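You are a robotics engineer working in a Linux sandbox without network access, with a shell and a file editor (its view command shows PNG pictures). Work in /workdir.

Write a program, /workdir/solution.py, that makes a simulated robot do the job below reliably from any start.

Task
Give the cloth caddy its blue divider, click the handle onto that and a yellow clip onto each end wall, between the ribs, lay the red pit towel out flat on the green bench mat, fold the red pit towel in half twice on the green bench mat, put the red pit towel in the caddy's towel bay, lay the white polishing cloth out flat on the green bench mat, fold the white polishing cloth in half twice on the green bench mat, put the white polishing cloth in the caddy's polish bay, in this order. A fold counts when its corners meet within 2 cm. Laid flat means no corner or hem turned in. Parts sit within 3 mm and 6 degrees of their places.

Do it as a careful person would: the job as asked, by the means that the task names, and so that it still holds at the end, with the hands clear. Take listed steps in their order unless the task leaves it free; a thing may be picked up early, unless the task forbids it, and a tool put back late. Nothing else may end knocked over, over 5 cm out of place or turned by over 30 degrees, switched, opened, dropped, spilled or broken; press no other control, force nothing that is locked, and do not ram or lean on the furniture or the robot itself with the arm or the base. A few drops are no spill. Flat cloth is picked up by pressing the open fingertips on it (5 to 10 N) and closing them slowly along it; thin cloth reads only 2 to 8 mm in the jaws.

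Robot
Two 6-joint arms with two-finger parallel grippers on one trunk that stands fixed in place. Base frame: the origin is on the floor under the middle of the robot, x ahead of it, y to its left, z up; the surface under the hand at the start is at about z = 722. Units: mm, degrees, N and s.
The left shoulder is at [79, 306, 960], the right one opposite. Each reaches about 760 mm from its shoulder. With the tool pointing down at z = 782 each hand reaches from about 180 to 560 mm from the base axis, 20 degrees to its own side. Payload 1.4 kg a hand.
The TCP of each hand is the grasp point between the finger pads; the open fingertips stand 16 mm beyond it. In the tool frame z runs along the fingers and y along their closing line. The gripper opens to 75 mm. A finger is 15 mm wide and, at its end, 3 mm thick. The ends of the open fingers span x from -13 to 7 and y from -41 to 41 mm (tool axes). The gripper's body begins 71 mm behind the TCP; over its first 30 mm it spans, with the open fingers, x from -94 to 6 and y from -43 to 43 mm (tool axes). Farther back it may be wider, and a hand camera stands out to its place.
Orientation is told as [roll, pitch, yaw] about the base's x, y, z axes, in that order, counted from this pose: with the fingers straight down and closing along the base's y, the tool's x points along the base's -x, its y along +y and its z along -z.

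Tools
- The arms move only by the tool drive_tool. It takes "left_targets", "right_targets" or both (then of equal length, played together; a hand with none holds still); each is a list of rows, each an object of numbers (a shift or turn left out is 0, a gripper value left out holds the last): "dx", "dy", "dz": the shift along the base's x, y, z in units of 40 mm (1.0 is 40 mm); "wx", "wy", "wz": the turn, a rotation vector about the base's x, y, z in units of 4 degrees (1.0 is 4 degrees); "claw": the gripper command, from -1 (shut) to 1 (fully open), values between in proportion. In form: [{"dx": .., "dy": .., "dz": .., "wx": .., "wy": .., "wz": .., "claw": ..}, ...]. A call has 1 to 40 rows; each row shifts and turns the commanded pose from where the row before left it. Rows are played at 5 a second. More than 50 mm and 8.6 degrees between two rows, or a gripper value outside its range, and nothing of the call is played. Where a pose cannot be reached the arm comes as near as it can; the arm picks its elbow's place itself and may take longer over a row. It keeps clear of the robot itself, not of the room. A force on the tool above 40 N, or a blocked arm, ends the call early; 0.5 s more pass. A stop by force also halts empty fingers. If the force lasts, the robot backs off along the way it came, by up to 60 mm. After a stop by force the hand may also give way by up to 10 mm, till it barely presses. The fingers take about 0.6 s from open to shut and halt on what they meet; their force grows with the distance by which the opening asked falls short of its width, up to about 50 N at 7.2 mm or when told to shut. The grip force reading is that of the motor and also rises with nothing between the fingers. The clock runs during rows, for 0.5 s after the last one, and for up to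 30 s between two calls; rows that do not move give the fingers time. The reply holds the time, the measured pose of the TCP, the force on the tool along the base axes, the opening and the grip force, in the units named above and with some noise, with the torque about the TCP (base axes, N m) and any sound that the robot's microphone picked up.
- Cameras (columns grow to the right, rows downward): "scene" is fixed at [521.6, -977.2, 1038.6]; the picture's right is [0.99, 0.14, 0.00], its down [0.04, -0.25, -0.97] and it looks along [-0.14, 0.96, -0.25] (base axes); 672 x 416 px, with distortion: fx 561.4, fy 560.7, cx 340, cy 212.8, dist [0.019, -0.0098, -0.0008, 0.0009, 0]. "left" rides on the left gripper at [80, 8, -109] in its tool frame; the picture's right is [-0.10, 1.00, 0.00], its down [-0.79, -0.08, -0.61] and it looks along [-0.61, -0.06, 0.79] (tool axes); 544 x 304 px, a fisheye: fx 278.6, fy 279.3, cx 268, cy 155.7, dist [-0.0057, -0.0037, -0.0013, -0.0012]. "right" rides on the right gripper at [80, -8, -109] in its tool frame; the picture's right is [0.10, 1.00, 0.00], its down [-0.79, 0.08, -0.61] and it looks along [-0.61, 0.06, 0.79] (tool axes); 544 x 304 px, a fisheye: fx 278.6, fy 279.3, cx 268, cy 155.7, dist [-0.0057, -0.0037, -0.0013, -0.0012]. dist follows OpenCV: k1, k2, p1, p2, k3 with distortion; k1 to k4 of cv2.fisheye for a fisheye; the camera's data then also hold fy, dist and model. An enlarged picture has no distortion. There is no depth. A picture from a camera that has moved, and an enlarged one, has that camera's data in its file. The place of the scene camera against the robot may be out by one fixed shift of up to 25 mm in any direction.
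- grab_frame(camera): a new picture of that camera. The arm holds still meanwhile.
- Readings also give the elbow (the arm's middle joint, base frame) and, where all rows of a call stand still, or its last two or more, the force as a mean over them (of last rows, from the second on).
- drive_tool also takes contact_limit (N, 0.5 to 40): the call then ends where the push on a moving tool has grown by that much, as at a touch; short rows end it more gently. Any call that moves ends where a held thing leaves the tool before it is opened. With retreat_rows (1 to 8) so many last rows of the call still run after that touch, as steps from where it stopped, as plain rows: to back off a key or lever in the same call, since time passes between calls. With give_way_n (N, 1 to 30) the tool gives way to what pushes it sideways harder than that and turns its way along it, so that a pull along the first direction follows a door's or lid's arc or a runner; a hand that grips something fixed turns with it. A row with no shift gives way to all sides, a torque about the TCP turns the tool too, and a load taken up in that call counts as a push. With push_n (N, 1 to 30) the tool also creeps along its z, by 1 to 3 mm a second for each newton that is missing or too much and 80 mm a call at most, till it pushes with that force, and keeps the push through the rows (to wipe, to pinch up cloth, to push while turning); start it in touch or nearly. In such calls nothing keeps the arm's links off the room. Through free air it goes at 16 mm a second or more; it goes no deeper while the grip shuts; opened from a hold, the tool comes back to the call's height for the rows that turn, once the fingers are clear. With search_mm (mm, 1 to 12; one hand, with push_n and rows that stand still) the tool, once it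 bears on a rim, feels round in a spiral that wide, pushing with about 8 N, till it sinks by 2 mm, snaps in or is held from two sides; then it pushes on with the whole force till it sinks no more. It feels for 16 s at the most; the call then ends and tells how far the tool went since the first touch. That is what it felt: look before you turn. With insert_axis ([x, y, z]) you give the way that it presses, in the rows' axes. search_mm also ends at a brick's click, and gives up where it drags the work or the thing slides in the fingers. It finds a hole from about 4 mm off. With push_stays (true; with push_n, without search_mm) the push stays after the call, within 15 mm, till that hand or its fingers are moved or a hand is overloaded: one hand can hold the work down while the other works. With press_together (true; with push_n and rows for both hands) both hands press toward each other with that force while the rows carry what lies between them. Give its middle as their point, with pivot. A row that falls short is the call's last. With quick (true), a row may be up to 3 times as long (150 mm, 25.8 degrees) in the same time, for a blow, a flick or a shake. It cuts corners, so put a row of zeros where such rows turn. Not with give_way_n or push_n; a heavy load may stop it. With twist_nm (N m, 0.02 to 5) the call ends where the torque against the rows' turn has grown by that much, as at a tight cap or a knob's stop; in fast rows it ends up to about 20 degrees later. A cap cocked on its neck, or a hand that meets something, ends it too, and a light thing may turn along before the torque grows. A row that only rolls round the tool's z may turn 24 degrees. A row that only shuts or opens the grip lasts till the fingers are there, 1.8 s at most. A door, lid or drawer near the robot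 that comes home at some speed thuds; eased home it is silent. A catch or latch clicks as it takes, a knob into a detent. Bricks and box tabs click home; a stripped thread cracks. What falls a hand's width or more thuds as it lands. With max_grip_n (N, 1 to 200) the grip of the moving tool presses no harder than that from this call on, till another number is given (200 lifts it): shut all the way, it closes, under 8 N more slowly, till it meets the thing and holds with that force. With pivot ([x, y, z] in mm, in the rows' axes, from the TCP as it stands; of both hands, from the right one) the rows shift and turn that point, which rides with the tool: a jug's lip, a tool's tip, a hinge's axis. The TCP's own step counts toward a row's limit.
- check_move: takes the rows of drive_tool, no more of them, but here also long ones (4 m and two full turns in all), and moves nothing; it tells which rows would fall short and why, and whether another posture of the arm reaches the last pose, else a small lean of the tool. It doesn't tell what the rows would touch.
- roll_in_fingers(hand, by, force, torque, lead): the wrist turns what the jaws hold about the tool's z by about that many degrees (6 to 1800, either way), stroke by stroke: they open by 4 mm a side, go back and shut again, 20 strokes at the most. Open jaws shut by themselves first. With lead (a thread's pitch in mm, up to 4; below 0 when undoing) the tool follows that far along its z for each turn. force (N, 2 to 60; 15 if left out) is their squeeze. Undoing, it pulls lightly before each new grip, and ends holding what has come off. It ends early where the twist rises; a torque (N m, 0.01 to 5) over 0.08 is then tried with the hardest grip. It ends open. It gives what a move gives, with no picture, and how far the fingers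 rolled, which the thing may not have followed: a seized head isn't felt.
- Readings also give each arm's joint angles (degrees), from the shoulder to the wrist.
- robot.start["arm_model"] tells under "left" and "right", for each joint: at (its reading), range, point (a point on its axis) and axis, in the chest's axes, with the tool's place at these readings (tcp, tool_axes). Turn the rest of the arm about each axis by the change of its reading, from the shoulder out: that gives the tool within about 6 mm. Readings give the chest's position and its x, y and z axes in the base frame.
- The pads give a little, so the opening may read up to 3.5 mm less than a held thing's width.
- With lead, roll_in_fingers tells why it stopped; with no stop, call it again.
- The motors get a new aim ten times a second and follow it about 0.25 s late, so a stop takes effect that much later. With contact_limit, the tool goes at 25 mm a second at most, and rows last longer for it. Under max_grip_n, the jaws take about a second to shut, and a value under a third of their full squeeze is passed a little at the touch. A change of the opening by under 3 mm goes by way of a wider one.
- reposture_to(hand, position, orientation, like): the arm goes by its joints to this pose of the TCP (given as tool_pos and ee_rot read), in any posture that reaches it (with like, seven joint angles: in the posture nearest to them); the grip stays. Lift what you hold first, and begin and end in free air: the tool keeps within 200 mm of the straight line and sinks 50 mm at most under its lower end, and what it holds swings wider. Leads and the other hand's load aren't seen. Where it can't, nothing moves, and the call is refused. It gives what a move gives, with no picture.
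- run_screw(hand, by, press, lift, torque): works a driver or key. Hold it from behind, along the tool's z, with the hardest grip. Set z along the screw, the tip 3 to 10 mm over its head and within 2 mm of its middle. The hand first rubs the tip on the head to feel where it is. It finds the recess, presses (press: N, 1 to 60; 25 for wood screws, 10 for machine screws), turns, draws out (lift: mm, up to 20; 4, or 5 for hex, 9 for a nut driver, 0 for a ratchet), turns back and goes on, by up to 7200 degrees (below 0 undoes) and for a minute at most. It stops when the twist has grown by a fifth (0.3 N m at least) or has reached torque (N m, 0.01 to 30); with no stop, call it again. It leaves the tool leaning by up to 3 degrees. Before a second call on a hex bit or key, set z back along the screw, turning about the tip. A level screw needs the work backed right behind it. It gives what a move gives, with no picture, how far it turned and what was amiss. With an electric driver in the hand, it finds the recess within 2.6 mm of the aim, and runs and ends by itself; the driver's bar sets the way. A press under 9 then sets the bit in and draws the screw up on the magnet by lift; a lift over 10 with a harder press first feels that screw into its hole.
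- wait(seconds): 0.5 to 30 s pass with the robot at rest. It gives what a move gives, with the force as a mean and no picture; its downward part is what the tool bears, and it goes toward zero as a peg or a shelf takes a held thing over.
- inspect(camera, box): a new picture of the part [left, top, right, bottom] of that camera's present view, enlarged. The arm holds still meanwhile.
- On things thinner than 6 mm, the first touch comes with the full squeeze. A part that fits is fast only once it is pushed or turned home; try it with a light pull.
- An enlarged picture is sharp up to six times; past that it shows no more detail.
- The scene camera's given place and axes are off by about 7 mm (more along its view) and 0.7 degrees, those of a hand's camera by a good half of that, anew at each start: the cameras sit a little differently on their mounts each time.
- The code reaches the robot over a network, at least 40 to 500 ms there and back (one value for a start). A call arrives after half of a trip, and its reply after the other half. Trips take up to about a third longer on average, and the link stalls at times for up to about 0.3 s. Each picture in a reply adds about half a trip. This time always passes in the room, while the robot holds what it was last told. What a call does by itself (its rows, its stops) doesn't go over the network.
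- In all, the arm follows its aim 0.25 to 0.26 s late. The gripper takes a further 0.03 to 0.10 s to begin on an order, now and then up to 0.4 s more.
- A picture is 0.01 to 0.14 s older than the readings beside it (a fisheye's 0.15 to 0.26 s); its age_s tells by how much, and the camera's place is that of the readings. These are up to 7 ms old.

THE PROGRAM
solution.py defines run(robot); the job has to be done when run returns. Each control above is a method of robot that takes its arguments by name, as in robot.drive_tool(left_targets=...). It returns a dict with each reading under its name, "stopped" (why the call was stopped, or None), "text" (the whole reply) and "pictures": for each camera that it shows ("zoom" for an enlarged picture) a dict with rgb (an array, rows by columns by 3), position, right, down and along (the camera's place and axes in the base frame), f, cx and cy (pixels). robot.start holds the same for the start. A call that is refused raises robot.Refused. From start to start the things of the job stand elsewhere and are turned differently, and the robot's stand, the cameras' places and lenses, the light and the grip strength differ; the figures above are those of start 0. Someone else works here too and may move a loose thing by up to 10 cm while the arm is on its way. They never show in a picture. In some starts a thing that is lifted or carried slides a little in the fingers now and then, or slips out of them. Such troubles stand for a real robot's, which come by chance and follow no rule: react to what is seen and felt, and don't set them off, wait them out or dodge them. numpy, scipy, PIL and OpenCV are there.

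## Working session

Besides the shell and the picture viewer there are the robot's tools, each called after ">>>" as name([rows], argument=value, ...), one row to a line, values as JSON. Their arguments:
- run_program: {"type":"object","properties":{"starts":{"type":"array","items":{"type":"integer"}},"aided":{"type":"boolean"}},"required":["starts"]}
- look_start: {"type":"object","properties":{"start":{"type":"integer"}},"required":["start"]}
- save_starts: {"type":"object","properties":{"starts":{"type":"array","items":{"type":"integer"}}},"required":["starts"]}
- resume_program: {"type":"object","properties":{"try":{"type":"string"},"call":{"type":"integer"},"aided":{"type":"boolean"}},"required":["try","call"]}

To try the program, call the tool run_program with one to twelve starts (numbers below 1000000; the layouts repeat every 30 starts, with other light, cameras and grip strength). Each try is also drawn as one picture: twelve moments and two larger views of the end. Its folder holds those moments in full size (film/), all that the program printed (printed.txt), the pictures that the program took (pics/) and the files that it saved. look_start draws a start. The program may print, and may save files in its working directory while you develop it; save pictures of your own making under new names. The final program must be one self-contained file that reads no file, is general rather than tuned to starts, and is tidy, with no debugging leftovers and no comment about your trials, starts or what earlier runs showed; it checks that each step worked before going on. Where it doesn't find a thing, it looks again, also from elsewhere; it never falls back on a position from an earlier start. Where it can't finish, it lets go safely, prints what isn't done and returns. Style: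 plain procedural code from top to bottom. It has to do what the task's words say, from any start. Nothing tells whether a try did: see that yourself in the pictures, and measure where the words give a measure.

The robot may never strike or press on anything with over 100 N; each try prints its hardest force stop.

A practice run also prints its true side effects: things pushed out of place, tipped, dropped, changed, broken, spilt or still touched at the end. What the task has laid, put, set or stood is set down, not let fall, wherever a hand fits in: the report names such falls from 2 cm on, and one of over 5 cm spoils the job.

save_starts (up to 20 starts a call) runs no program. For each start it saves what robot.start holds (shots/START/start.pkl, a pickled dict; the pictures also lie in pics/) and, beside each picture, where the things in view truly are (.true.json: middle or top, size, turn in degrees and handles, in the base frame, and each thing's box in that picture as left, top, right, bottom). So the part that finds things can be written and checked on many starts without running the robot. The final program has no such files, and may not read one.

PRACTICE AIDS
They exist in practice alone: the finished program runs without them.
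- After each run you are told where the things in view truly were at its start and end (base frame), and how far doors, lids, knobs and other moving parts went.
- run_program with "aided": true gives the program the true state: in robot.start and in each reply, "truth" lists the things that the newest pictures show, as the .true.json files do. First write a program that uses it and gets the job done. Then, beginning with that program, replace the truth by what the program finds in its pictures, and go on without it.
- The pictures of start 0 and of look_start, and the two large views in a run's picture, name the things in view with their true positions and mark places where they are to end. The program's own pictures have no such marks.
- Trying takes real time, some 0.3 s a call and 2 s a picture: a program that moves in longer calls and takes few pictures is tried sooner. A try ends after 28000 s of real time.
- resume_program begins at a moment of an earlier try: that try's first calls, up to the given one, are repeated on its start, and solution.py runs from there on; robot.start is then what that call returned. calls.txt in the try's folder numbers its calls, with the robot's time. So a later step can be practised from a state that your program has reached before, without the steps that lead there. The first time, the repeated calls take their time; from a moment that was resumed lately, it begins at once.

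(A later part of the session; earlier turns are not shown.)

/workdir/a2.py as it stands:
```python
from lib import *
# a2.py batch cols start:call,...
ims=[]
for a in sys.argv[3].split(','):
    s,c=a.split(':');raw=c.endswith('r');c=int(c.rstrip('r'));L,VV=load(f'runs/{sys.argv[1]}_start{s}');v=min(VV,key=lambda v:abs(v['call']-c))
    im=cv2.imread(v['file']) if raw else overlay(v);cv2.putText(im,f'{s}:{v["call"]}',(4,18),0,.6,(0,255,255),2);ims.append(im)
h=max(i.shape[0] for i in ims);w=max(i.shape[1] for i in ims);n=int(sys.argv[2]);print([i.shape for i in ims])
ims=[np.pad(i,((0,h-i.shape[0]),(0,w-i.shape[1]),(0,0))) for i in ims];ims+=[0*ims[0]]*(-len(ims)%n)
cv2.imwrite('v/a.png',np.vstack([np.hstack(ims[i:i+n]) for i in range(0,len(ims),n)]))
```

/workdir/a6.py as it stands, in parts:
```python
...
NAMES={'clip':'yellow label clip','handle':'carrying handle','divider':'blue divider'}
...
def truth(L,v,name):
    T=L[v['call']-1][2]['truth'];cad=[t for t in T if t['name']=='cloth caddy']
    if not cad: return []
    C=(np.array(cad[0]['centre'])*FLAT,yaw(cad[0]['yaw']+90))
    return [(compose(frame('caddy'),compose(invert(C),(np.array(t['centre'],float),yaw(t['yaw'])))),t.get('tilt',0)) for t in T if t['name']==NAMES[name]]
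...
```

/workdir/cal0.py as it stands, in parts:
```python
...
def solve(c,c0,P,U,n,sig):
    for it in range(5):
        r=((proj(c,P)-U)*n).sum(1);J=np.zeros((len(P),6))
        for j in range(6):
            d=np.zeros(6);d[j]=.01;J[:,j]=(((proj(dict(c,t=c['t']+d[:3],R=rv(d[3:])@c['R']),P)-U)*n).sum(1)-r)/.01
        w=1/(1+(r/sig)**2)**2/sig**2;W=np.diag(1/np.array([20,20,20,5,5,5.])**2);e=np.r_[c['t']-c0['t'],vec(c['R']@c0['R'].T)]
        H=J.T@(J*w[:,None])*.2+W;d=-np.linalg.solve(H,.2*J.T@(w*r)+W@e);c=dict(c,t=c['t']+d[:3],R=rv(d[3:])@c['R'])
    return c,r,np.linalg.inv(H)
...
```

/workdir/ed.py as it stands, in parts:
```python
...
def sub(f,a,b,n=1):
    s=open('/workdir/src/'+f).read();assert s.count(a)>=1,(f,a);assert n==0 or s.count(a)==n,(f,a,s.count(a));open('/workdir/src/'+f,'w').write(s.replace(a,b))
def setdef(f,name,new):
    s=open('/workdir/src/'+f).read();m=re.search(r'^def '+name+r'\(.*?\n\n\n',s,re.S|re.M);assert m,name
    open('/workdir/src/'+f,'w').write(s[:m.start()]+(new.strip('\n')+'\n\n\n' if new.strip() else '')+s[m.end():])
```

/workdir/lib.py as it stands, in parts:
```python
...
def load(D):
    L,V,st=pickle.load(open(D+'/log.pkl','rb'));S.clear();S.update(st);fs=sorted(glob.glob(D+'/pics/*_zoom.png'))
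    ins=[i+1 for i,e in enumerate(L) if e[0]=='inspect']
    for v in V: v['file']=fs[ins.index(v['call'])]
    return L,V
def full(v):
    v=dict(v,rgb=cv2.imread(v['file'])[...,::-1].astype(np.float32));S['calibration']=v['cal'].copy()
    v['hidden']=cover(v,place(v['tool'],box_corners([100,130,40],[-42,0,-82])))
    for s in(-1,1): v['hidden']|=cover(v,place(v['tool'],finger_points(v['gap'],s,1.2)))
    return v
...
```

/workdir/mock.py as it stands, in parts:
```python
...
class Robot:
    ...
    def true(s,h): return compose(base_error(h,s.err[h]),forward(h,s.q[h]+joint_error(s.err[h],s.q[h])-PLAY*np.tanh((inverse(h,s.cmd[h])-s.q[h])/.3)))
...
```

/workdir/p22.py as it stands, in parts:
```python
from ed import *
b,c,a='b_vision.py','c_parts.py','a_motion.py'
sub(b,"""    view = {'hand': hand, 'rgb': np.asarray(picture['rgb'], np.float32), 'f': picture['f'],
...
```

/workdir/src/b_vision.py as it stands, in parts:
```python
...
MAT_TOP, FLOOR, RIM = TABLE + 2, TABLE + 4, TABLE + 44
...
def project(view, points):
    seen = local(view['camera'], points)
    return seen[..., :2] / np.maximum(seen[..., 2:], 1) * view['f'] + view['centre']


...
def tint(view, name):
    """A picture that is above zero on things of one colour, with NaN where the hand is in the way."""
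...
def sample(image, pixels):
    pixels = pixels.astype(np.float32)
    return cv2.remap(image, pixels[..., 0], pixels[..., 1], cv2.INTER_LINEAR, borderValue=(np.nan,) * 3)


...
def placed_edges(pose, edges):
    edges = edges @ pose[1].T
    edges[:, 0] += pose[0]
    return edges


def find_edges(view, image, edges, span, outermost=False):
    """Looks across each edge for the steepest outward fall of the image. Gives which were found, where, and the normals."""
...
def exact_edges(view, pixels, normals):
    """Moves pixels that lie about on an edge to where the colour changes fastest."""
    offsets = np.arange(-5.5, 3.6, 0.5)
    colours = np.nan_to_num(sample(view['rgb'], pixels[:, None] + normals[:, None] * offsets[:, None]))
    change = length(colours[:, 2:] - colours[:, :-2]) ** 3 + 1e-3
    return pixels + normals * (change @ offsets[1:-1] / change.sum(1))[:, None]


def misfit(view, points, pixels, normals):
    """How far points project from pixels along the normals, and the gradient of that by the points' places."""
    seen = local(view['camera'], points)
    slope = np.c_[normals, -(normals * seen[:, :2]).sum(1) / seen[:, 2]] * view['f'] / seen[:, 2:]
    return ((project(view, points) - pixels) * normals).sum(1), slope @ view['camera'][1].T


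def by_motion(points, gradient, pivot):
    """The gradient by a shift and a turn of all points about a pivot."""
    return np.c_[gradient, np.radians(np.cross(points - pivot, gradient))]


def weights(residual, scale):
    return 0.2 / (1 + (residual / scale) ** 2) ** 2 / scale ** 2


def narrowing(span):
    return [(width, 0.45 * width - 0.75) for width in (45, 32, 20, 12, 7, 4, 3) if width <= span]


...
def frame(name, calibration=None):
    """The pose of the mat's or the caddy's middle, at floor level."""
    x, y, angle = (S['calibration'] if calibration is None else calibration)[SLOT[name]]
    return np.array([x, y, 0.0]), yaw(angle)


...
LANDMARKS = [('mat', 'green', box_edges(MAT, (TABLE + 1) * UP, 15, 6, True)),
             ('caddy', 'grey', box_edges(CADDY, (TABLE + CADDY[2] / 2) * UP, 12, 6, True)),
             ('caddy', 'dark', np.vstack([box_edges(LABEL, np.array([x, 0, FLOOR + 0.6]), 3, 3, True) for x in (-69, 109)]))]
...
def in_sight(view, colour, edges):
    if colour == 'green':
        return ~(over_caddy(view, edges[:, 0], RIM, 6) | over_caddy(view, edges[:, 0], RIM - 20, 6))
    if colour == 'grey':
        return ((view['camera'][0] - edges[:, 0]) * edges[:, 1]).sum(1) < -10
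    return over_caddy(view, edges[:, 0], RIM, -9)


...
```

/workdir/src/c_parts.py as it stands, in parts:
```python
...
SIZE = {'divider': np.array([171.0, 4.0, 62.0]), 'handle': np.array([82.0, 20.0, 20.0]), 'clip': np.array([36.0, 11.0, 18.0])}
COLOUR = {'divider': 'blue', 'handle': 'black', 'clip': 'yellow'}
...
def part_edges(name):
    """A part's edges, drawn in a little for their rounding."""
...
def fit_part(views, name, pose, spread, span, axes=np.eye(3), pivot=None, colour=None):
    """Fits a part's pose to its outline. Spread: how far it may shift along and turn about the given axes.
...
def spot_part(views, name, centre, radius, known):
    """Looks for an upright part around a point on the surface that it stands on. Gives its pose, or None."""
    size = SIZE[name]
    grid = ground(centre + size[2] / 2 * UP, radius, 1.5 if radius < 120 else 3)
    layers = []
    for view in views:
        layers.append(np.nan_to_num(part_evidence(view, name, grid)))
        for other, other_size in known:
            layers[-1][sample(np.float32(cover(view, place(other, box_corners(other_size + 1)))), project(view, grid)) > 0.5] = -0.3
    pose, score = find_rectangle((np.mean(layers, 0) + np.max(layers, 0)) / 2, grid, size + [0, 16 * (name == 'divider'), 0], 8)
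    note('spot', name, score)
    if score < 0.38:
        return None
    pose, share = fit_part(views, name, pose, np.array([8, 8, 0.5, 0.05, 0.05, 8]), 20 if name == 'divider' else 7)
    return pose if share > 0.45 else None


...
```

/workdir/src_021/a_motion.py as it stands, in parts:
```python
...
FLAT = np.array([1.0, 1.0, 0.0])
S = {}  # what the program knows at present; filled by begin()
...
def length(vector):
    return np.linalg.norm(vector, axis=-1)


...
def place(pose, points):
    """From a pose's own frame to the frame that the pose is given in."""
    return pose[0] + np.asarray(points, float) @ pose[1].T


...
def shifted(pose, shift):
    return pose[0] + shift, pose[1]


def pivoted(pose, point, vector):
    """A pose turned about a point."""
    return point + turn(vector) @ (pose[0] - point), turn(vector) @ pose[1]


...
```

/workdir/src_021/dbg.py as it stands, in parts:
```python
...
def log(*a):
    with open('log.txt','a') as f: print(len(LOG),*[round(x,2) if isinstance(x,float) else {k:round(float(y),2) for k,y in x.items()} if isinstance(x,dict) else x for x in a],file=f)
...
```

```bash
cd /workdir; cat > a9.py <<'E'
from a6 import *
# mean outward residual (mm) of each landmark kind against camera height
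R=collections.defaultdict(list)
for d in sorted(glob.glob(f'runs/{sys.argv[1]}_start*'))[:8]:
    L,VV=load(d)
    for v in VV[11:70:2]:
        v=full(v)
        for name,colour,edges in LANDMARKS:
            im=tint(v,colour);pl=placed_edges(frame(name),edges);vis=in_sight(v,colour,pl)
            f,px,n=find_edges(v,im,pl,4);f&=vis
            if f.sum()<20: continue
            r,g=misfit(v,pl[f,0],px[f],n[f]);o=pl[f,1];k=(g*o).sum(1)
            # symmetric part only: sides that have their opposite in view
            for ax in(0,1):
                e=edges[f,1,ax];a,b=e>.5,e<-.5
                if min(a.sum(),b.sum())>6:
                    R[colour,ax].append((v['camera'][0][2]-722,(np.median(r[a])+np.median(r[b]))/2,(np.median((r/k)[a])+np.median((r/k)[b]))/2,v['f']))
for k,r in sorted(R.items()):
    r=np.array(r);print(k)
    for lo,hi in((0,150),(150,200),(200,260),(260,310),(310,500)):
        m=(r[:,0]>=lo)&(r[:,0]<hi)
        if m.any(): print('   h',lo,m.sum(),'px %.2f mm %.2f sd %.2f f %d'%(np.median(r[m,1]),np.median(r[m,2]),r[m,2].std(),r[m,3].mean()))
E
python3 a9.py 022; python3 - <<'E'
import json,glob
f=sorted(glob.glob('/workdir/shots/0/pics/*.true.json'))
for x in f[:3]:
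    for t in (lambda d: d if isinstance(d,list) else d.get('things',d))(json.load(open(x))):
        if any(k in t['name'] for k in('mat','caddy','clip','handle','divider','bench','table')): print({k:v for k,v in t.items() if k!='box'})
E
```

```text
('dark', 0)
   h 0 6 px 0.11 mm 0.07 sd 0.08 f 272
   h 150 74 px 0.15 mm 0.11 sd 0.16 f 283
   h 200 73 px 0.11 mm 0.11 sd 0.12 f 288
   h 260 2 px 0.18 mm 0.20 sd 0.05 f 304
   h 310 9 px 0.15 mm 0.23 sd 0.15 f 254
('dark', 1)
   h 0 17 px 0.16 mm 0.08 sd 0.09 f 254
   h 150 50 px 0.09 mm 0.11 sd 0.14 f 246
   h 200 73 px 0.10 mm 0.10 sd 0.10 f 288
   h 260 1 px 0.22 mm 0.36 sd 0.00 f 304
   h 310 7 px 0.12 mm 0.15 sd 0.22 f 239
('green', 0)
   h 150 36 px 0.06 mm 0.10 sd 0.12 f 239
   h 200 45 px 0.06 mm 0.09 sd 0.21 f 278
   h 260 1 px 0.02 mm 0.03 sd 0.00 f 304
   h 310 1 px -0.03 mm -0.06 sd 0.00 f 304
('green', 1)
   h 150 4 px 0.07 mm 0.08 sd 0.01 f 304
   h 260 1 px -0.01 mm -0.01 sd 0.00 f 304
   h 310 2 px 0.01 mm 0.03 sd 0.07 f 304
('grey', 0)
   h 150 19 px -0.32 mm -0.31 sd 0.21 f 239
   h 200 37 px -0.14 mm -0.15 sd 0.13 f 272
   h 310 7 px -0.02 mm -0.04 sd 0.07 f 239
('grey', 1)
   h 0 20 px -0.11 mm -0.08 sd 0.27 f 255
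   h 150 23 px -0.14 mm -0.10 sd 0.50 f 265
   h 200 43 px -0.08 mm -0.06 sd 0.04 f 304
   h 310 7 px -0.08 mm -0.09 sd 0.08 f 239
{'name': 'blue divider', 'centre': [625.0, -100.0, 757.0], 'size': [171.0, 4.0, 62.0], 'yaw': -90.0, 'tilt': 0, 'foot_top_z': [726.0, 788.0]}
{'name': 'carrying handle', 'centre': [335.0, 93.0, 736.0], 'size': [82.0, 20.0, 20.0], 'yaw': -90.0, 'tilt': 0, 'foot_top_z': [726.0, 746.0]}
{'name': 'yellow label clip', 'centre': [412.0, 131.0, 735.0], 'size': [36.0, 11.0, 18.0], 'yaw': -90.0, 'tilt': 0, 'foot_top_z': [726.0, 744.0]}
{'name': 'yellow label clip', 'centre': [426.0, 54.0, 735.0], 'size': [36.0, 11.0, 18.0], 'yaw': 91.0, 'tilt': 0, 'foot_top_z': [726.0, 744.0]}
{'name': 'green bench mat', 'top': [435.0, -175.0, 724.0], 'size': [326.0, 316.0], 'yaw': -90.0}
{'name': "caddy's towel bay", 'top': [549.0, 93.0, 726.0], 'size': [168.0, 166.0], 'yaw': -90.0}
{'name': "caddy's polish bay", 'top': [371.0, 93.0, 726.0], 'size': [168.0, 166.0], 'yaw': -90.0}
{'name': 'cloth caddy', 'centre': [460.0, 93.0, 744.0], 'size': [178.0, 363.0, 44.0], 'yaw': -90.0, 'tilt': 0, 'foot_top_z': [722.0, 766.0]}
{'name': 'blue divider', 'centre': [625.0, -100.0, 757.0], 'size': [171.0, 4.0, 62.0], 'yaw': -90.0, 'tilt': 0, 'foot_top_z': [726.0, 788.0]}
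{'name': 'carrying handle', 'centre': [335.0, 93.0, 736.0], 'size': [82.0, 20.0, 20.0], 'yaw': -90.0, 'tilt': 0, 'foot_top_z': [726.0, 746.0]}
{'name': 'yellow label clip', 'centre': [412.0, 131.0, 735.0], 'size': [36.0, 11.0, 18.0], 'yaw': -90.0, 'tilt': 0, 'foot_top_z': [726.0, 744.0]}
{'name': 'yellow label clip', 'centre': [426.0, 54.0, 735.0], 'size': [36.0, 11.0, 18.0], 'yaw': 91.0, 'tilt': 0, 'foot_top_z': [726.0, 744.0]}
{'name': 'green bench mat', 'top': [435.0, -175.0, 724.0], 'size': [326.0, 316.0], 'yaw': -90.0}
{'name': "caddy's towel bay", 'top': [549.0, 93.0, 726.0], 'size': [168.0, 166.0], 'yaw': -90.0}
{'name': "caddy's polish bay", 'top': [371.0, 93.0, 726.0], 'size': [168.0, 166.0], 'yaw': -90.0}
{'name': 'cloth caddy', 'centre': [460.0, 93.0, 744.0], 'size': [178.0, 363.0, 44.0], 'yaw': -90.0, 'tilt': 0, 'foot_top_z': [722.0, 766.0]}
{'name': 'blue divider', 'centre': [625.0, -100.0, 757.0], 'size': [171.0, 4.0, 62.0], 'yaw': -90.0, 'tilt': 0, 'foot_top_z': [726.0, 788.0]}
{'name': 'carrying handle', 'centre': [335.0, 93.0, 736.0], 'size': [82.0, 20.0, 20.0], 'yaw': -90.0, 'tilt': 0, 'foot_top_z': [726.0, 746.0]}
{'name': 'yellow label clip', 'centre': [412.0, 131.0, 735.0], 'size': [36.0, 11.0, 18.0], 'yaw': -90.0, 'tilt': 0, 'foot_top_z': [726.0, 744.0]}
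{'name': 'yellow label clip', 'centre': [426.0, 54.0, 735.0], 'size': [36.0, 11.0, 18.0], 'yaw': 91.0, 'tilt': 0, 'foot_top_z': [726.0, 744.0]}
{'name': 'green bench mat', 'top': [435.0, -175.0, 724.0], 'size': [326.0, 316.0], 'yaw': -90.0}
{'name': "caddy's towel bay", 'top': [549.0, 93.0, 726.0], 'size': [168.0, 166.0], 'yaw': -90.0}
{'name': "caddy's polish bay", 'top': [371.0, 93.0, 726.0], 'size': [168.0, 166.0], 'yaw': -90.0}
{'name': 'cloth caddy', 'centre': [460.0, 93.0, 744.0], 'size': [178.0, 363.0, 44.0], 'yaw': -90.0, 'tilt': 0, 'foot_top_z': [722.0, 766.0]}
```

```bash
cd /workdir; cat > a10.py <<'E'
from a6 import *
R=collections.defaultdict(list)
for d in sorted(glob.glob(f'runs/{sys.argv[1]}_start*')):
    L,VV=load(d);n=collections.Counter()
    for i,v in enumerate(VV[:-1]):
        w=v['who'].split('>')[-1]
        if w not in('find_parts','inspect_seat') or VV[i+1]['who']!=v['who'] or VV[i-1]['who']==v['who']: continue
        n[w]+=1
        if n[w]>2: continue
        vs=[full(v),full(VV[i+1])]
        for name in NAMES:
            for P,t in truth(L,vs[1],name):
                if t or length((P[0]-frame('caddy')[0])*FLAT)>200: continue
                F,sh=fit_part(vs,name,P,np.array([3,3,5,.1,.1,2]),7)
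                if sh>.5: R[w,name].append([*(F[0]-P[0]),sh,int(d[-3:]),v['call']])
for k,r in R.items(): r=np.array(r);print(k,len(r),np.median(r[:,:4],0),r[:,:4].std(0),r[:3,4:].astype(int).tolist())
E
python3 a10.py 022; cat a5.py | head -30
```

```text
('find_parts', 'clip') 37 [-0.5 -0.2  0.9  0.9] [0.6 0.4 1.0 0.1] [[210, 29], [210, 29], [210, 105]]
('find_parts', 'handle') 18 [0.3 0.0 0.2 0.8] [0.3 0.3 1.4 0.2] [[210, 29], [210, 105], [211, 29]]
('inspect_seat', 'clip') 31 [-0.6  0.2  3.8  0.8] [1.1 1.5 4.4 0.1] [[210, 91], [210, 91], [210, 463]]
('inspect_seat', 'handle') 13 [-0.2 -0.7 -2.5  0.6] [1.8 0.6 2.1 0.1] [[210, 91], [210, 463], [211, 128]]
('inspect_seat', 'divider') 14 [-0.9  0.7  2.9  0.8] [1.2 0.8 3.3 0.1] [[210, 91], [210, 463], [211, 65]]
('find_parts', 'divider') 10 [ 0.8  0.5 -1.0  0.7] [0.6 0.5 1.3 0.1] [[210, 105], [211, 97], [212, 153]]
import sys,re,glob,numpy as np,collections
np.set_printoptions(suppress=True,precision=1,linewidth=200)
num=lambda s:np.array([float(x) for x in s.split()]);R=collections.defaultdict(list)
for d in sorted(glob.glob(f'runs/{sys.argv[1]}_start*')):
    n=0;st=''
    for l in open(d+'/log.txt'):
        if '=====' in l: st=' '.join(l.split()[2:4])
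        if ' line [' in l: n+=1;last=num(l.split('[')[1][:-2])
        m=re.match(r'(\d+) (above|dipped|before grip|at grip) (\w+ felt )?\[(.*?)\]',l)
        if not m: continue
        f=num(m[4])
        if m[2] in('above','before grip'): a=f;k=n;n=0
        else: R[st,m[2]].append(np.r_[np.abs(f[:2]),a[2],k,np.abs(last).max()])
for k,v in sorted(R.items()):
    v=np.array(v);print(k,len(v),'|x|',np.percentile(v[:,0],[50,80,95]),'|y|',np.percentile(v[:,1],[50,80,95]),'height',np.percentile(v[:,2],[0,10,50,90]),'lines',np.percentile(v[:,3],[50,80,95]),'last',np.percentile(v[:,4],[50,95]))
```

```bash
cd /workdir; for s in 216 217 232 235; do echo "## $s"; grep -E "fit handle|spot handle" runs/022_start$s/log.txt | head -7 | cut -c1-110; done
```

```text
## 216
31 spot handle 0.52
31 fit handle 0.47 err [-25.7  -1.8   0.1] 0.34 tilt 0 0.0
91 spot handle 0.55
91 fit handle 0.49 err [-25.6  -1.8  -0.0] 0.37 tilt 0 0.0
94 fit handle 0.5 err [-25.4  -1.9  -0.1] 0.28 tilt 0 0.0
96 fit handle 0.49 err [-25.4  -1.8  -0.1] 0.43 tilt 0 0.0
101 fit handle 0.11 err [-14.5  19.9  -2.8] 0.85 tilt 6 6.32
## 217
31 spot handle 0.53
31 fit handle 0.42 err [-12.4   3.4  -0.7] 0.52 tilt 0 0.0
35 spot handle 0.42
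35 fit handle 0.5 err [-13.5   3.9   0.3] -0.58 tilt 0 0.01
99 spot handle 0.54
99 fit handle 0.49 err [-13.1   3.2  -0.3] 0.65 tilt 0 0.0
102 fit handle 0.56 err [-12.6   3.7  -0.4] 0.43 tilt 0 0.0
## 232
31 spot handle 0.46
31 fit handle 0.4 err [ 5.3  1.8 -0.3] -0.38 tilt 0 0.0
35 spot handle 0.52
35 fit handle 0.37 err [ 2.0 10.0 -0.8] -1.06 tilt 0 0.0
37 spot handle 0.16
41 spot handle 0.26
45 spot handle 0.54
## 235
31 spot handle 0.53
31 fit handle 0.61 err [-18.7   0.5  -0.1] 0.48 tilt 0 0.0
144 spot handle 0.53
144 fit handle 0.64 err [-18.8   0.7  -0.1] 0.52 tilt 0 0.01
147 fit handle 0.53 err [-19.0   0.7  -0.2] 0.41 tilt 0 0.01
150 fit handle 0.51 err [-19.1   0.5  -0.2] 0.58 tilt 0 0.01
155 fit handle 0.02 err [-9.8 15.8 -0.7] -0.24 tilt 2 2.41
```

```bash
cd /workdir; python3 a2.py 022 4 216:29r,216:31r,217:29r,217:31r,232:29r,232:31r,235:29r,235:31r; python3 -c "
import cv2;i=cv2.imread('v/a.png');print(i.shape);cv2.imwrite('v/a.png',cv2.resize(i,None,fx=.85,fy=.85,interpolation=cv2.INTER_AREA))"
```

```text
[(544, 544, 3), (544, 544, 3), (544, 544, 3), (544, 544, 3), (544, 544, 3), (544, 544, 3), (544, 544, 3), (544, 544, 3)]
(1088, 2176, 3)
```

View /workdir/v/a.png

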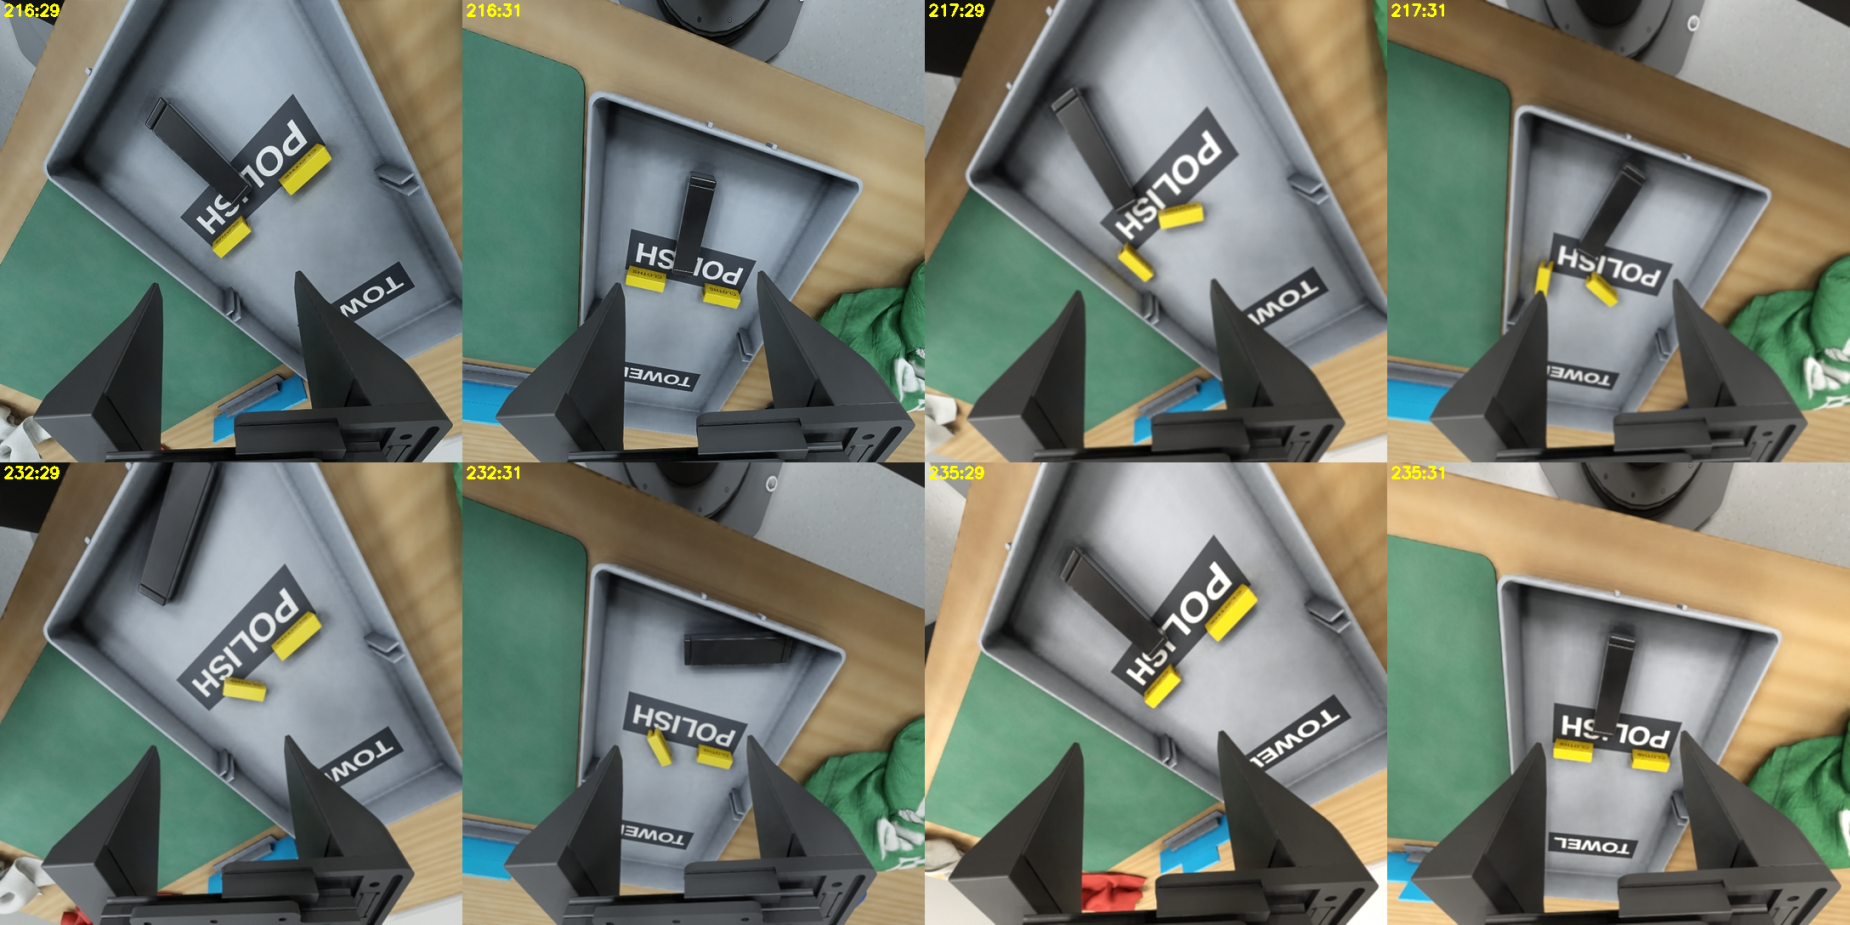

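```bash
cd /workdir; cat > a11.py <<'E'
import pickle,glob,sys,numpy as np
for b in sys.argv[1:]:
  for d in sorted(glob.glob(f'runs/{b}_start*')):
    try: L=pickle.load(open(d+'/log.pkl','rb'))[0]
    except Exception: continue
    last={};low={}
    for i,e in enumerate(L):
        r=e[2]
        for k in last:
            for h in('left','right'):
                if h+'_tool_pos' in r: low[k]=min(low[k],min(np.linalg.norm(np.array(r[h+'_tool_pos'])-p) for p in last[k]))
        T={}
        for t in r.get('truth',[]):
            if 'centre' in t: T.setdefault(t['name'],[]).append(np.array(t['centre']))
        for k,ps in T.items():
            if k in last and len(ps)<=len(last[k]):
                j=max(min(np.linalg.norm(p-q) for q in last[k]) for p in ps)
                if j>15 and low[k]>(130 if 'l' in k and 'clip' not in k and 'handle' not in k else 60): print(d[5:],i,k,round(j),'nearest hand',round(low[k]),e[4][-40:])
            if k not in last or len(ps)>=len(last[k]): last[k]=ps;low[k]=min([np.linalg.norm(np.array(e[6][h][0])-p) for h in e[6] for p in ps]) if len(e)>6 else 0
E
python3 a11.py 022 021 020 019 018 | head -40
```

```text
021_start180 40 red pit towel 163 nearest hand 141 do>lay_flat>spread>lay>carried>send
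021_start180 54 red pit towel 22 nearest hand 151 o>lay_flat>tidy>pull_out>draw_along>send
021_start180 55 red pit towel 32 nearest hand 165 o>lay_flat>tidy>pull_out>draw_along>send
021_start180 62 red pit towel 16 nearest hand 131 do>lay_flat>spread>lay>carried>send
021_start180 141 red pit towel 242 nearest hand 142 do>lay_flat>spread>lay>carried>send
021_start180 150 red pit towel 239 nearest hand 151 do>lay_flat>spread>lay>carried>send
021_start180 158 red pit towel 178 nearest hand 173 do>lay_flat>spread>lay>carried>send
021_start180 220 red pit towel 266 nearest hand 132 do>lay_flat>spread>lay>carried>send
021_start180 230 red pit towel 232 nearest hand 137 do>lay_flat>spread>lay>carried>send
021_start180 238 red pit towel 200 nearest hand 147 do>lay_flat>spread>lay>carried>send
021_start180 244 red pit towel 41 nearest hand 147 o>lay_flat>tidy>pull_out>draw_along>send
021_start180 245 red pit towel 32 nearest hand 152 o>lay_flat>tidy>pull_out>draw_along>send
021_start181 39 white polishing cloth 17 nearest hand 149 do>lay_flat>spread>stretch>send
021_start181 41 white polishing cloth 176 nearest hand 161 do>lay_flat>spread>lay>carried>send
021_start181 53 white polishing cloth 210 nearest hand 142 do>lay_flat>spread>lay>carried>send
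021_start181 60 white polishing cloth 175 nearest hand 138 do>lay_flat>spread>stretch>send
021_start181 62 white polishing cloth 175 nearest hand 174 do>lay_flat>spread>lay>carried>send
021_start181 76 white polishing cloth 24 nearest hand 146 o>lay_flat>tidy>pull_out>draw_along>send
021_start181 89 white polishing cloth 28 nearest hand 141 o>lay_flat>tidy>pull_out>draw_along>send
021_start181 90 white polishing cloth 20 nearest hand 153 o>lay_flat>tidy>pull_out>draw_along>send
021_start181 174 white polishing cloth 180 nearest hand 142 do>lay_flat>spread>stretch>send
021_start181 175 white polishing cloth 174 nearest hand 161 do>lay_flat>spread>lay>carried>send
021_start181 190 white polishing cloth 34 nearest hand 139 o>lay_flat>tidy>pull_out>draw_along>send
021_start181 191 white polishing cloth 33 nearest hand 163 o>lay_flat>tidy>pull_out>draw_along>send
021_start181 205 white polishing cloth 21 nearest hand 136 o>lay_flat>tidy>pull_out>draw_along>send
021_start181 206 white polishing cloth 23 nearest hand 148 o>lay_flat>tidy>pull_out>draw_along>send
021_start184 42 red pit towel 167 nearest hand 172 do>lay_flat>spread>lay>carried>send
021_start184 55 red pit towel 24 nearest hand 171 o>lay_flat>tidy>pull_out>draw_along>send
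021_start184 146 red pit towel 181 nearest hand 171 do>lay_flat>spread>lay>carried>send
021_start184 246 red pit towel 225 nearest hand 138 do>lay_flat>spread>lay>carried>send
021_start184 255 red pit towel 178 nearest hand 176 do>lay_flat>spread>lay>carried>send
021_start186 40 red pit towel 180 nearest hand 142 do>lay_flat>spread>lay>carried>send
021_start186 118 red pit towel 215 nearest hand 143 do>lay_flat>spread>lay>carried>send
021_start186 127 red pit towel 175 nearest hand 178 do>lay_flat>spread>lay>carried>send
021_start186 214 red pit towel 246 nearest hand 142 do>lay_flat>spread>lay>carried>send
021_start186 222 red pit towel 244 nearest hand 142 do>lay_flat>spread>lay>carried>send
021_start186 229 red pit towel 192 nearest hand 130 do>lay_flat>spread>stretch>send
021_start186 230 red pit towel 178 nearest hand 172 do>lay_flat>spread>lay>carried>send
021_start187 54 white polishing cloth 193 nearest hand 162 do>lay_flat>spread>lay>carried>send
021_start187 61 white polishing cloth 17 nearest hand 134 do>lay_flat>spread>lay>carried>sendTraceback (most recent call last):
  File "/workdir/a11.py", line 18, in <module>
    if j>15 and low[k]>(130 if 'l' in k and 'clip' not in k and 'handle' not in k else 60): print(d[5:],i,k,round(j),'nearest hand',round(low[k]),e[4][-40:])
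                                                                                            ~~~~~^^^^^^^^^^^^^^^^^^^^^^^^^^^^^^^^^^^^^^^^^^^^^^^^^^^^^^^^^^^^
BrokenPipeError: [Errno 32] Broken pipe
```

```bash
cd /workdir; python3 a11.py 022 021 020 019 018 017 016 015 | grep -vE "carried>send|draw_along|stretch>send|>lay>|fold_over|first_fold|stow" | head -24
```

```text
021_start198 34 red pit towel 16 nearest hand 155 _flat>pull_in>smooth_out>drop_cloth>send
020_start157 296 carrying handle 25 nearest hand 135 do>lay_flat>see_cloth>send
018_start100 43 red pit towel 45 nearest hand 155 y_flat>spread>smooth_out>drop_cloth>send
018_start100 44 red pit towel 148 nearest hand 149 do>lay_flat>see_cloth>send
018_start100 54 red pit towel 103 nearest hand 153 do>lay_flat>see_cloth>send
018_start100 63 red pit towel 132 nearest hand 130 o>lay_flat>spread>pinch_up>approach>send
018_start100 68 red pit towel 32 nearest hand 153 do>lay_flat>spread>put_back>send
015_start60 132 carrying handle 18 nearest hand 193 y_flat>spread>smooth_out>drop_cloth>send
015_start60 140 carrying handle 16 nearest hand 187 y_flat>spread>smooth_out>drop_cloth>send
```

```bash
cd /workdir; cat > p23.py <<'E'
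from ed import *
f='c_parts.py'
setdef(f,'fit_part','''def fit_outline(views, images, edges, pose, basis, span, pivot):
    """Moves a pose along the columns of a basis until the edges lie on an outline. Gives it and the share of them that fit."""
    state, fitted, share = np.zeros(7), pose, 0.0  # the seventh: by how much the whole outline looks wider
    for width, scale in narrowing(span):
        matches, outline_count = [], 0
        for view, image in zip(views, images):
            placed = placed_edges(fitted, edges)
            facing = ((view['camera'][0] - placed[:, :1]) * placed[:, 1:]).sum(2) > 0
            outline = (facing[:, 0] != facing[:, 1]) & np.isfinite(sample(image, project(view, placed[:, :1]))[:, 0])
            found, pixels, normals = find_edges(view, image, placed, width)
            found &= outline
            matches.append((view, edges[found, 0], exact_edges(view, pixels, normals)[found], normals[found]))
            outline_count += outline.sum()
        for _ in range(3):
            normal, pull, fitting = np.eye(7), state.copy(), 0
            for view, points, pixels, normals in matches:
                residual, gradient = misfit(view, place(fitted, points), pixels, normals)
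                jacobian = np.c_[by_motion(place(fitted, points), gradient, pivot) @ basis, 0.15 * length(gradient)]
                residual += jacobian[:, 6] * state[6]
                weighted = jacobian.T * weights(residual, 2 * scale) * 4
                normal, pull = normal + weighted @ jacobian, pull + weighted @ residual
                fitting += (np.abs(residual) < 2).sum()
            state -= np.linalg.solve(normal, pull)
            motion = basis @ state[:6]
            fitted = shifted(pivoted(pose, pivot, motion[3:]), motion[:3])
            share = fitting / max(outline_count, 20)
    return fitted, share


def fit_part(views, name, guesses, spread, span, axes=np.eye(3), pivot=None, colour=None):
    """Fits a part's pose from each guess. Spread: how far it may shift along and turn about the given axes.

    Gives the best pose, with a preference for the first guess, and the share of the outline in view that fits."""
    edges, images = part_edges(name), [tint(view, colour or COLOUR[name]) for view in views]
    fits = [fit_outline(views, images, edges, pose, np.kron(np.eye(2), axes) * spread, span, pose[0] if pivot is None else pivot)
            for pose in guesses]
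    best = max(fits, key=lambda fit: fit[1] + 0.04 * (fit is fits[0]))
    note_part(views, name, *best)
    return best


def lengthwise(name, pose, count):
    """Guesses at a part's pose. The handle's outline also fits well in wrong places along its length."""
    steps = sorted(range(-count, count + 1), key=abs) if name == 'handle' else [0]
    return [shifted(pose, 6 * step * pose[1][:, 0]) for step in steps]
''')
sub(f,'''    pose, share = fit_part(views, name, pose, np.array([8, 8, 0.5, 0.05, 0.05, 8]), 20 if name == 'divider' else 7)
    return pose if share > 0.45 else None''','''    guesses = [shifted(guess, offset * pose[1][:, 1]) for offset in (0, -5, 5) for guess in lengthwise(name, pose, 5 - abs(offset) // 2)]
    pose, share = fit_part(views, name, guesses, [8, 8, 0.5, 0.05, 0.05, 8], 20 if name == 'divider' else 7)
    return pose if share > 0.42 else None''')
E
python3 p23.py; cat > a12.py <<'E'
from a6 import *
import time
for b in sys.argv[1].split(','):
  for d in sorted(glob.glob(f'runs/{b}_start*')):
    try: L,VV=load(d)
    except Exception: continue
    S['fitted']=[]
    for i,v in enumerate(VV[:-1]):
        if v['who'].split('>')[-1]!='find_parts' or VV[i+1]['who']!=v['who']: continue
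        vs=[full(v),full(VV[i+1])];boxes=[];c=place(frame('caddy'),[-89,0,FLOOR]);out=[];sh=[]
        note_part=lambda a,b,c,s:sh.append(round(s,2));t=time.time()
        for k in('clip','clip','handle'):
            p=spot_part(vs,k,c,90,boxes);boxes+=[(p,SIZE[k])] if p else []
            out.append(min((p[0]-P[0] for P,_ in truth(L,vs[1],k)),key=length)[:2] if p else None)
        print(d[5:],*out,sh,round(time.time()-t,1));break
E
python3 a12.py 022; ls runs | cut -c1-3 | uniq -c | tr '\n' ' '
```

```text
022_start210 [-0.3 -0.5] [ 0.2 -0.6] [-0.2 -0.5] [] 0.5
022_start211 [ 0.1 -0.3] [-0.2 -0.1] [ 0.1 -0.3] [] 0.4
022_start212 [-0.3 -0.4] [-0.7 -0.5] [ 0.0 -0.7] [] 0.4
022_start213 [0.1 0.3] [ 0.8 -0.2] [0.4 0.3] [] 0.4
022_start216 [ 0.2 -0.1] [0.1 0.2] [0.6 0.1] [] 0.4
022_start217 [-0.2 -0.3] [ 0.1 -0.5] [ 0.2 -0.3] [] 0.4
022_start225 [-0.4 -0.1] [-0.1 -0.1] [-0.0 -0.2] [] 0.4
022_start232 [ 0.0 -0.1] [-0.3  0.1] [0.9 0.4] [] 0.4
022_start234 [ 0.1 -0.1] [-0.4 -0.8] [-0.0 -0.0] [] 0.4
022_start235 [-0.2 -0.3] [-0.1 -0.1] [ 0.5 -0.1] [] 0.3
022_start239 [-0.9 -1.2] [-0.5 -0.3] [-0.1  0.3] [] 0.4
      1 003       4 004      10 005      12 006      12 007       8 008      12 009       6 010      12 011      12 012       1 013       1 014      12 015       1 016       1 017      12 018      12 019      12 020      12 021      12 022 
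```

```bash
cd /workdir; sed -i 's/note_part=lambda a,b,c,s/import lib;lib.note_part=lambda a,b,c,s/' a12.py; python3 a12.py 005,006,007,008,022 2>&1 | sed 's/np.float64//g' | tail -52; python3 a2.py 022 3 217:268,213:101,210:260
```

```text
008_start1 [ 0.1 -0.2] [-0.2  0.1] [ 0.2 -0.1] [(0.93), (0.89), (0.99)] 0.4
008_start10 [-0.3 -0.4] [ 0.4 -0.2] [ 0.5 -0.1] [(0.74), (0.82), (0.97)] 0.4
008_start13 [-2.1 -1.7] [-1.9 -1.2] [ 4.1 -0.7] [(0.87), (0.5), (0.65)] 0.4
008_start17 [-0.4  0.1] [-0.5 -0.1] [-0.4 -0.1] [(0.93), (0.84), (0.99)] 0.4
008_start21 [ 0.6 -0.1] [ 0.3 -1.1] [6.2 0.2] [(0.79), (0.8), (0.56)] 0.4
008_start29 [-0.3  0.2] [-0.2 -0.0] [0.0 0.2] [(0.95), (0.91), (0.92)] 0.4
008_start7 [-0.3 -0.3] [-0.2 -0.5] [ 0.4 -0.1] [(0.91), (0.84), (0.51)] 0.4
008_start8 [-0.3  0.1] [ 0.1 -0.1] [2.8 3.6] [(0.74), (0.82), (0.85)] 0.5
022_start210 [-0.3 -0.5] [ 0.2 -0.6] [-0.2 -0.5] [(0.94), (0.81), (0.98)] 0.4
022_start211 [ 0.1 -0.3] [-0.2 -0.1] [ 0.1 -0.3] [(0.88), (0.9), (1.0)] 0.4
022_start212 [-0.3 -0.4] [-0.7 -0.5] [ 0.0 -0.7] [(0.92), (0.94), (0.79)] 0.4
022_start213 [0.1 0.3] [ 0.8 -0.2] [0.4 0.3] [(0.98), (0.88), (1.0)] 0.4
022_start216 [ 0.2 -0.1] [0.1 0.2] [0.6 0.1] [(0.92), (0.94), (0.69)] 0.5
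022_start217 [-0.2 -0.3] [ 0.1 -0.5] [ 0.2 -0.3] [(0.86), (0.65), (0.57)] 0.4
022_start225 [-0.4 -0.1] [-0.1 -0.1] [-0.0 -0.2] [(0.97), (0.91), (0.99)] 0.4
022_start232 [ 0.0 -0.1] [-0.3  0.1] [0.9 0.4] [(0.83), (0.98), (0.58)] 0.4
022_start234 [ 0.1 -0.1] [-0.4 -0.8] [-0.0 -0.0] [(0.78), (0.91), (0.86)] 0.4
022_start235 [-0.2 -0.3] [-0.1 -0.1] [ 0.5 -0.1] [(0.94), (0.9), (0.76)] 0.4
022_start239 [-0.9 -1.2] [-0.5 -0.3] [-0.1  0.3] [(0.89), (0.9), (0.65)] 0.5
[(544, 544, 3), (544, 544, 3), (544, 544, 3)]
```

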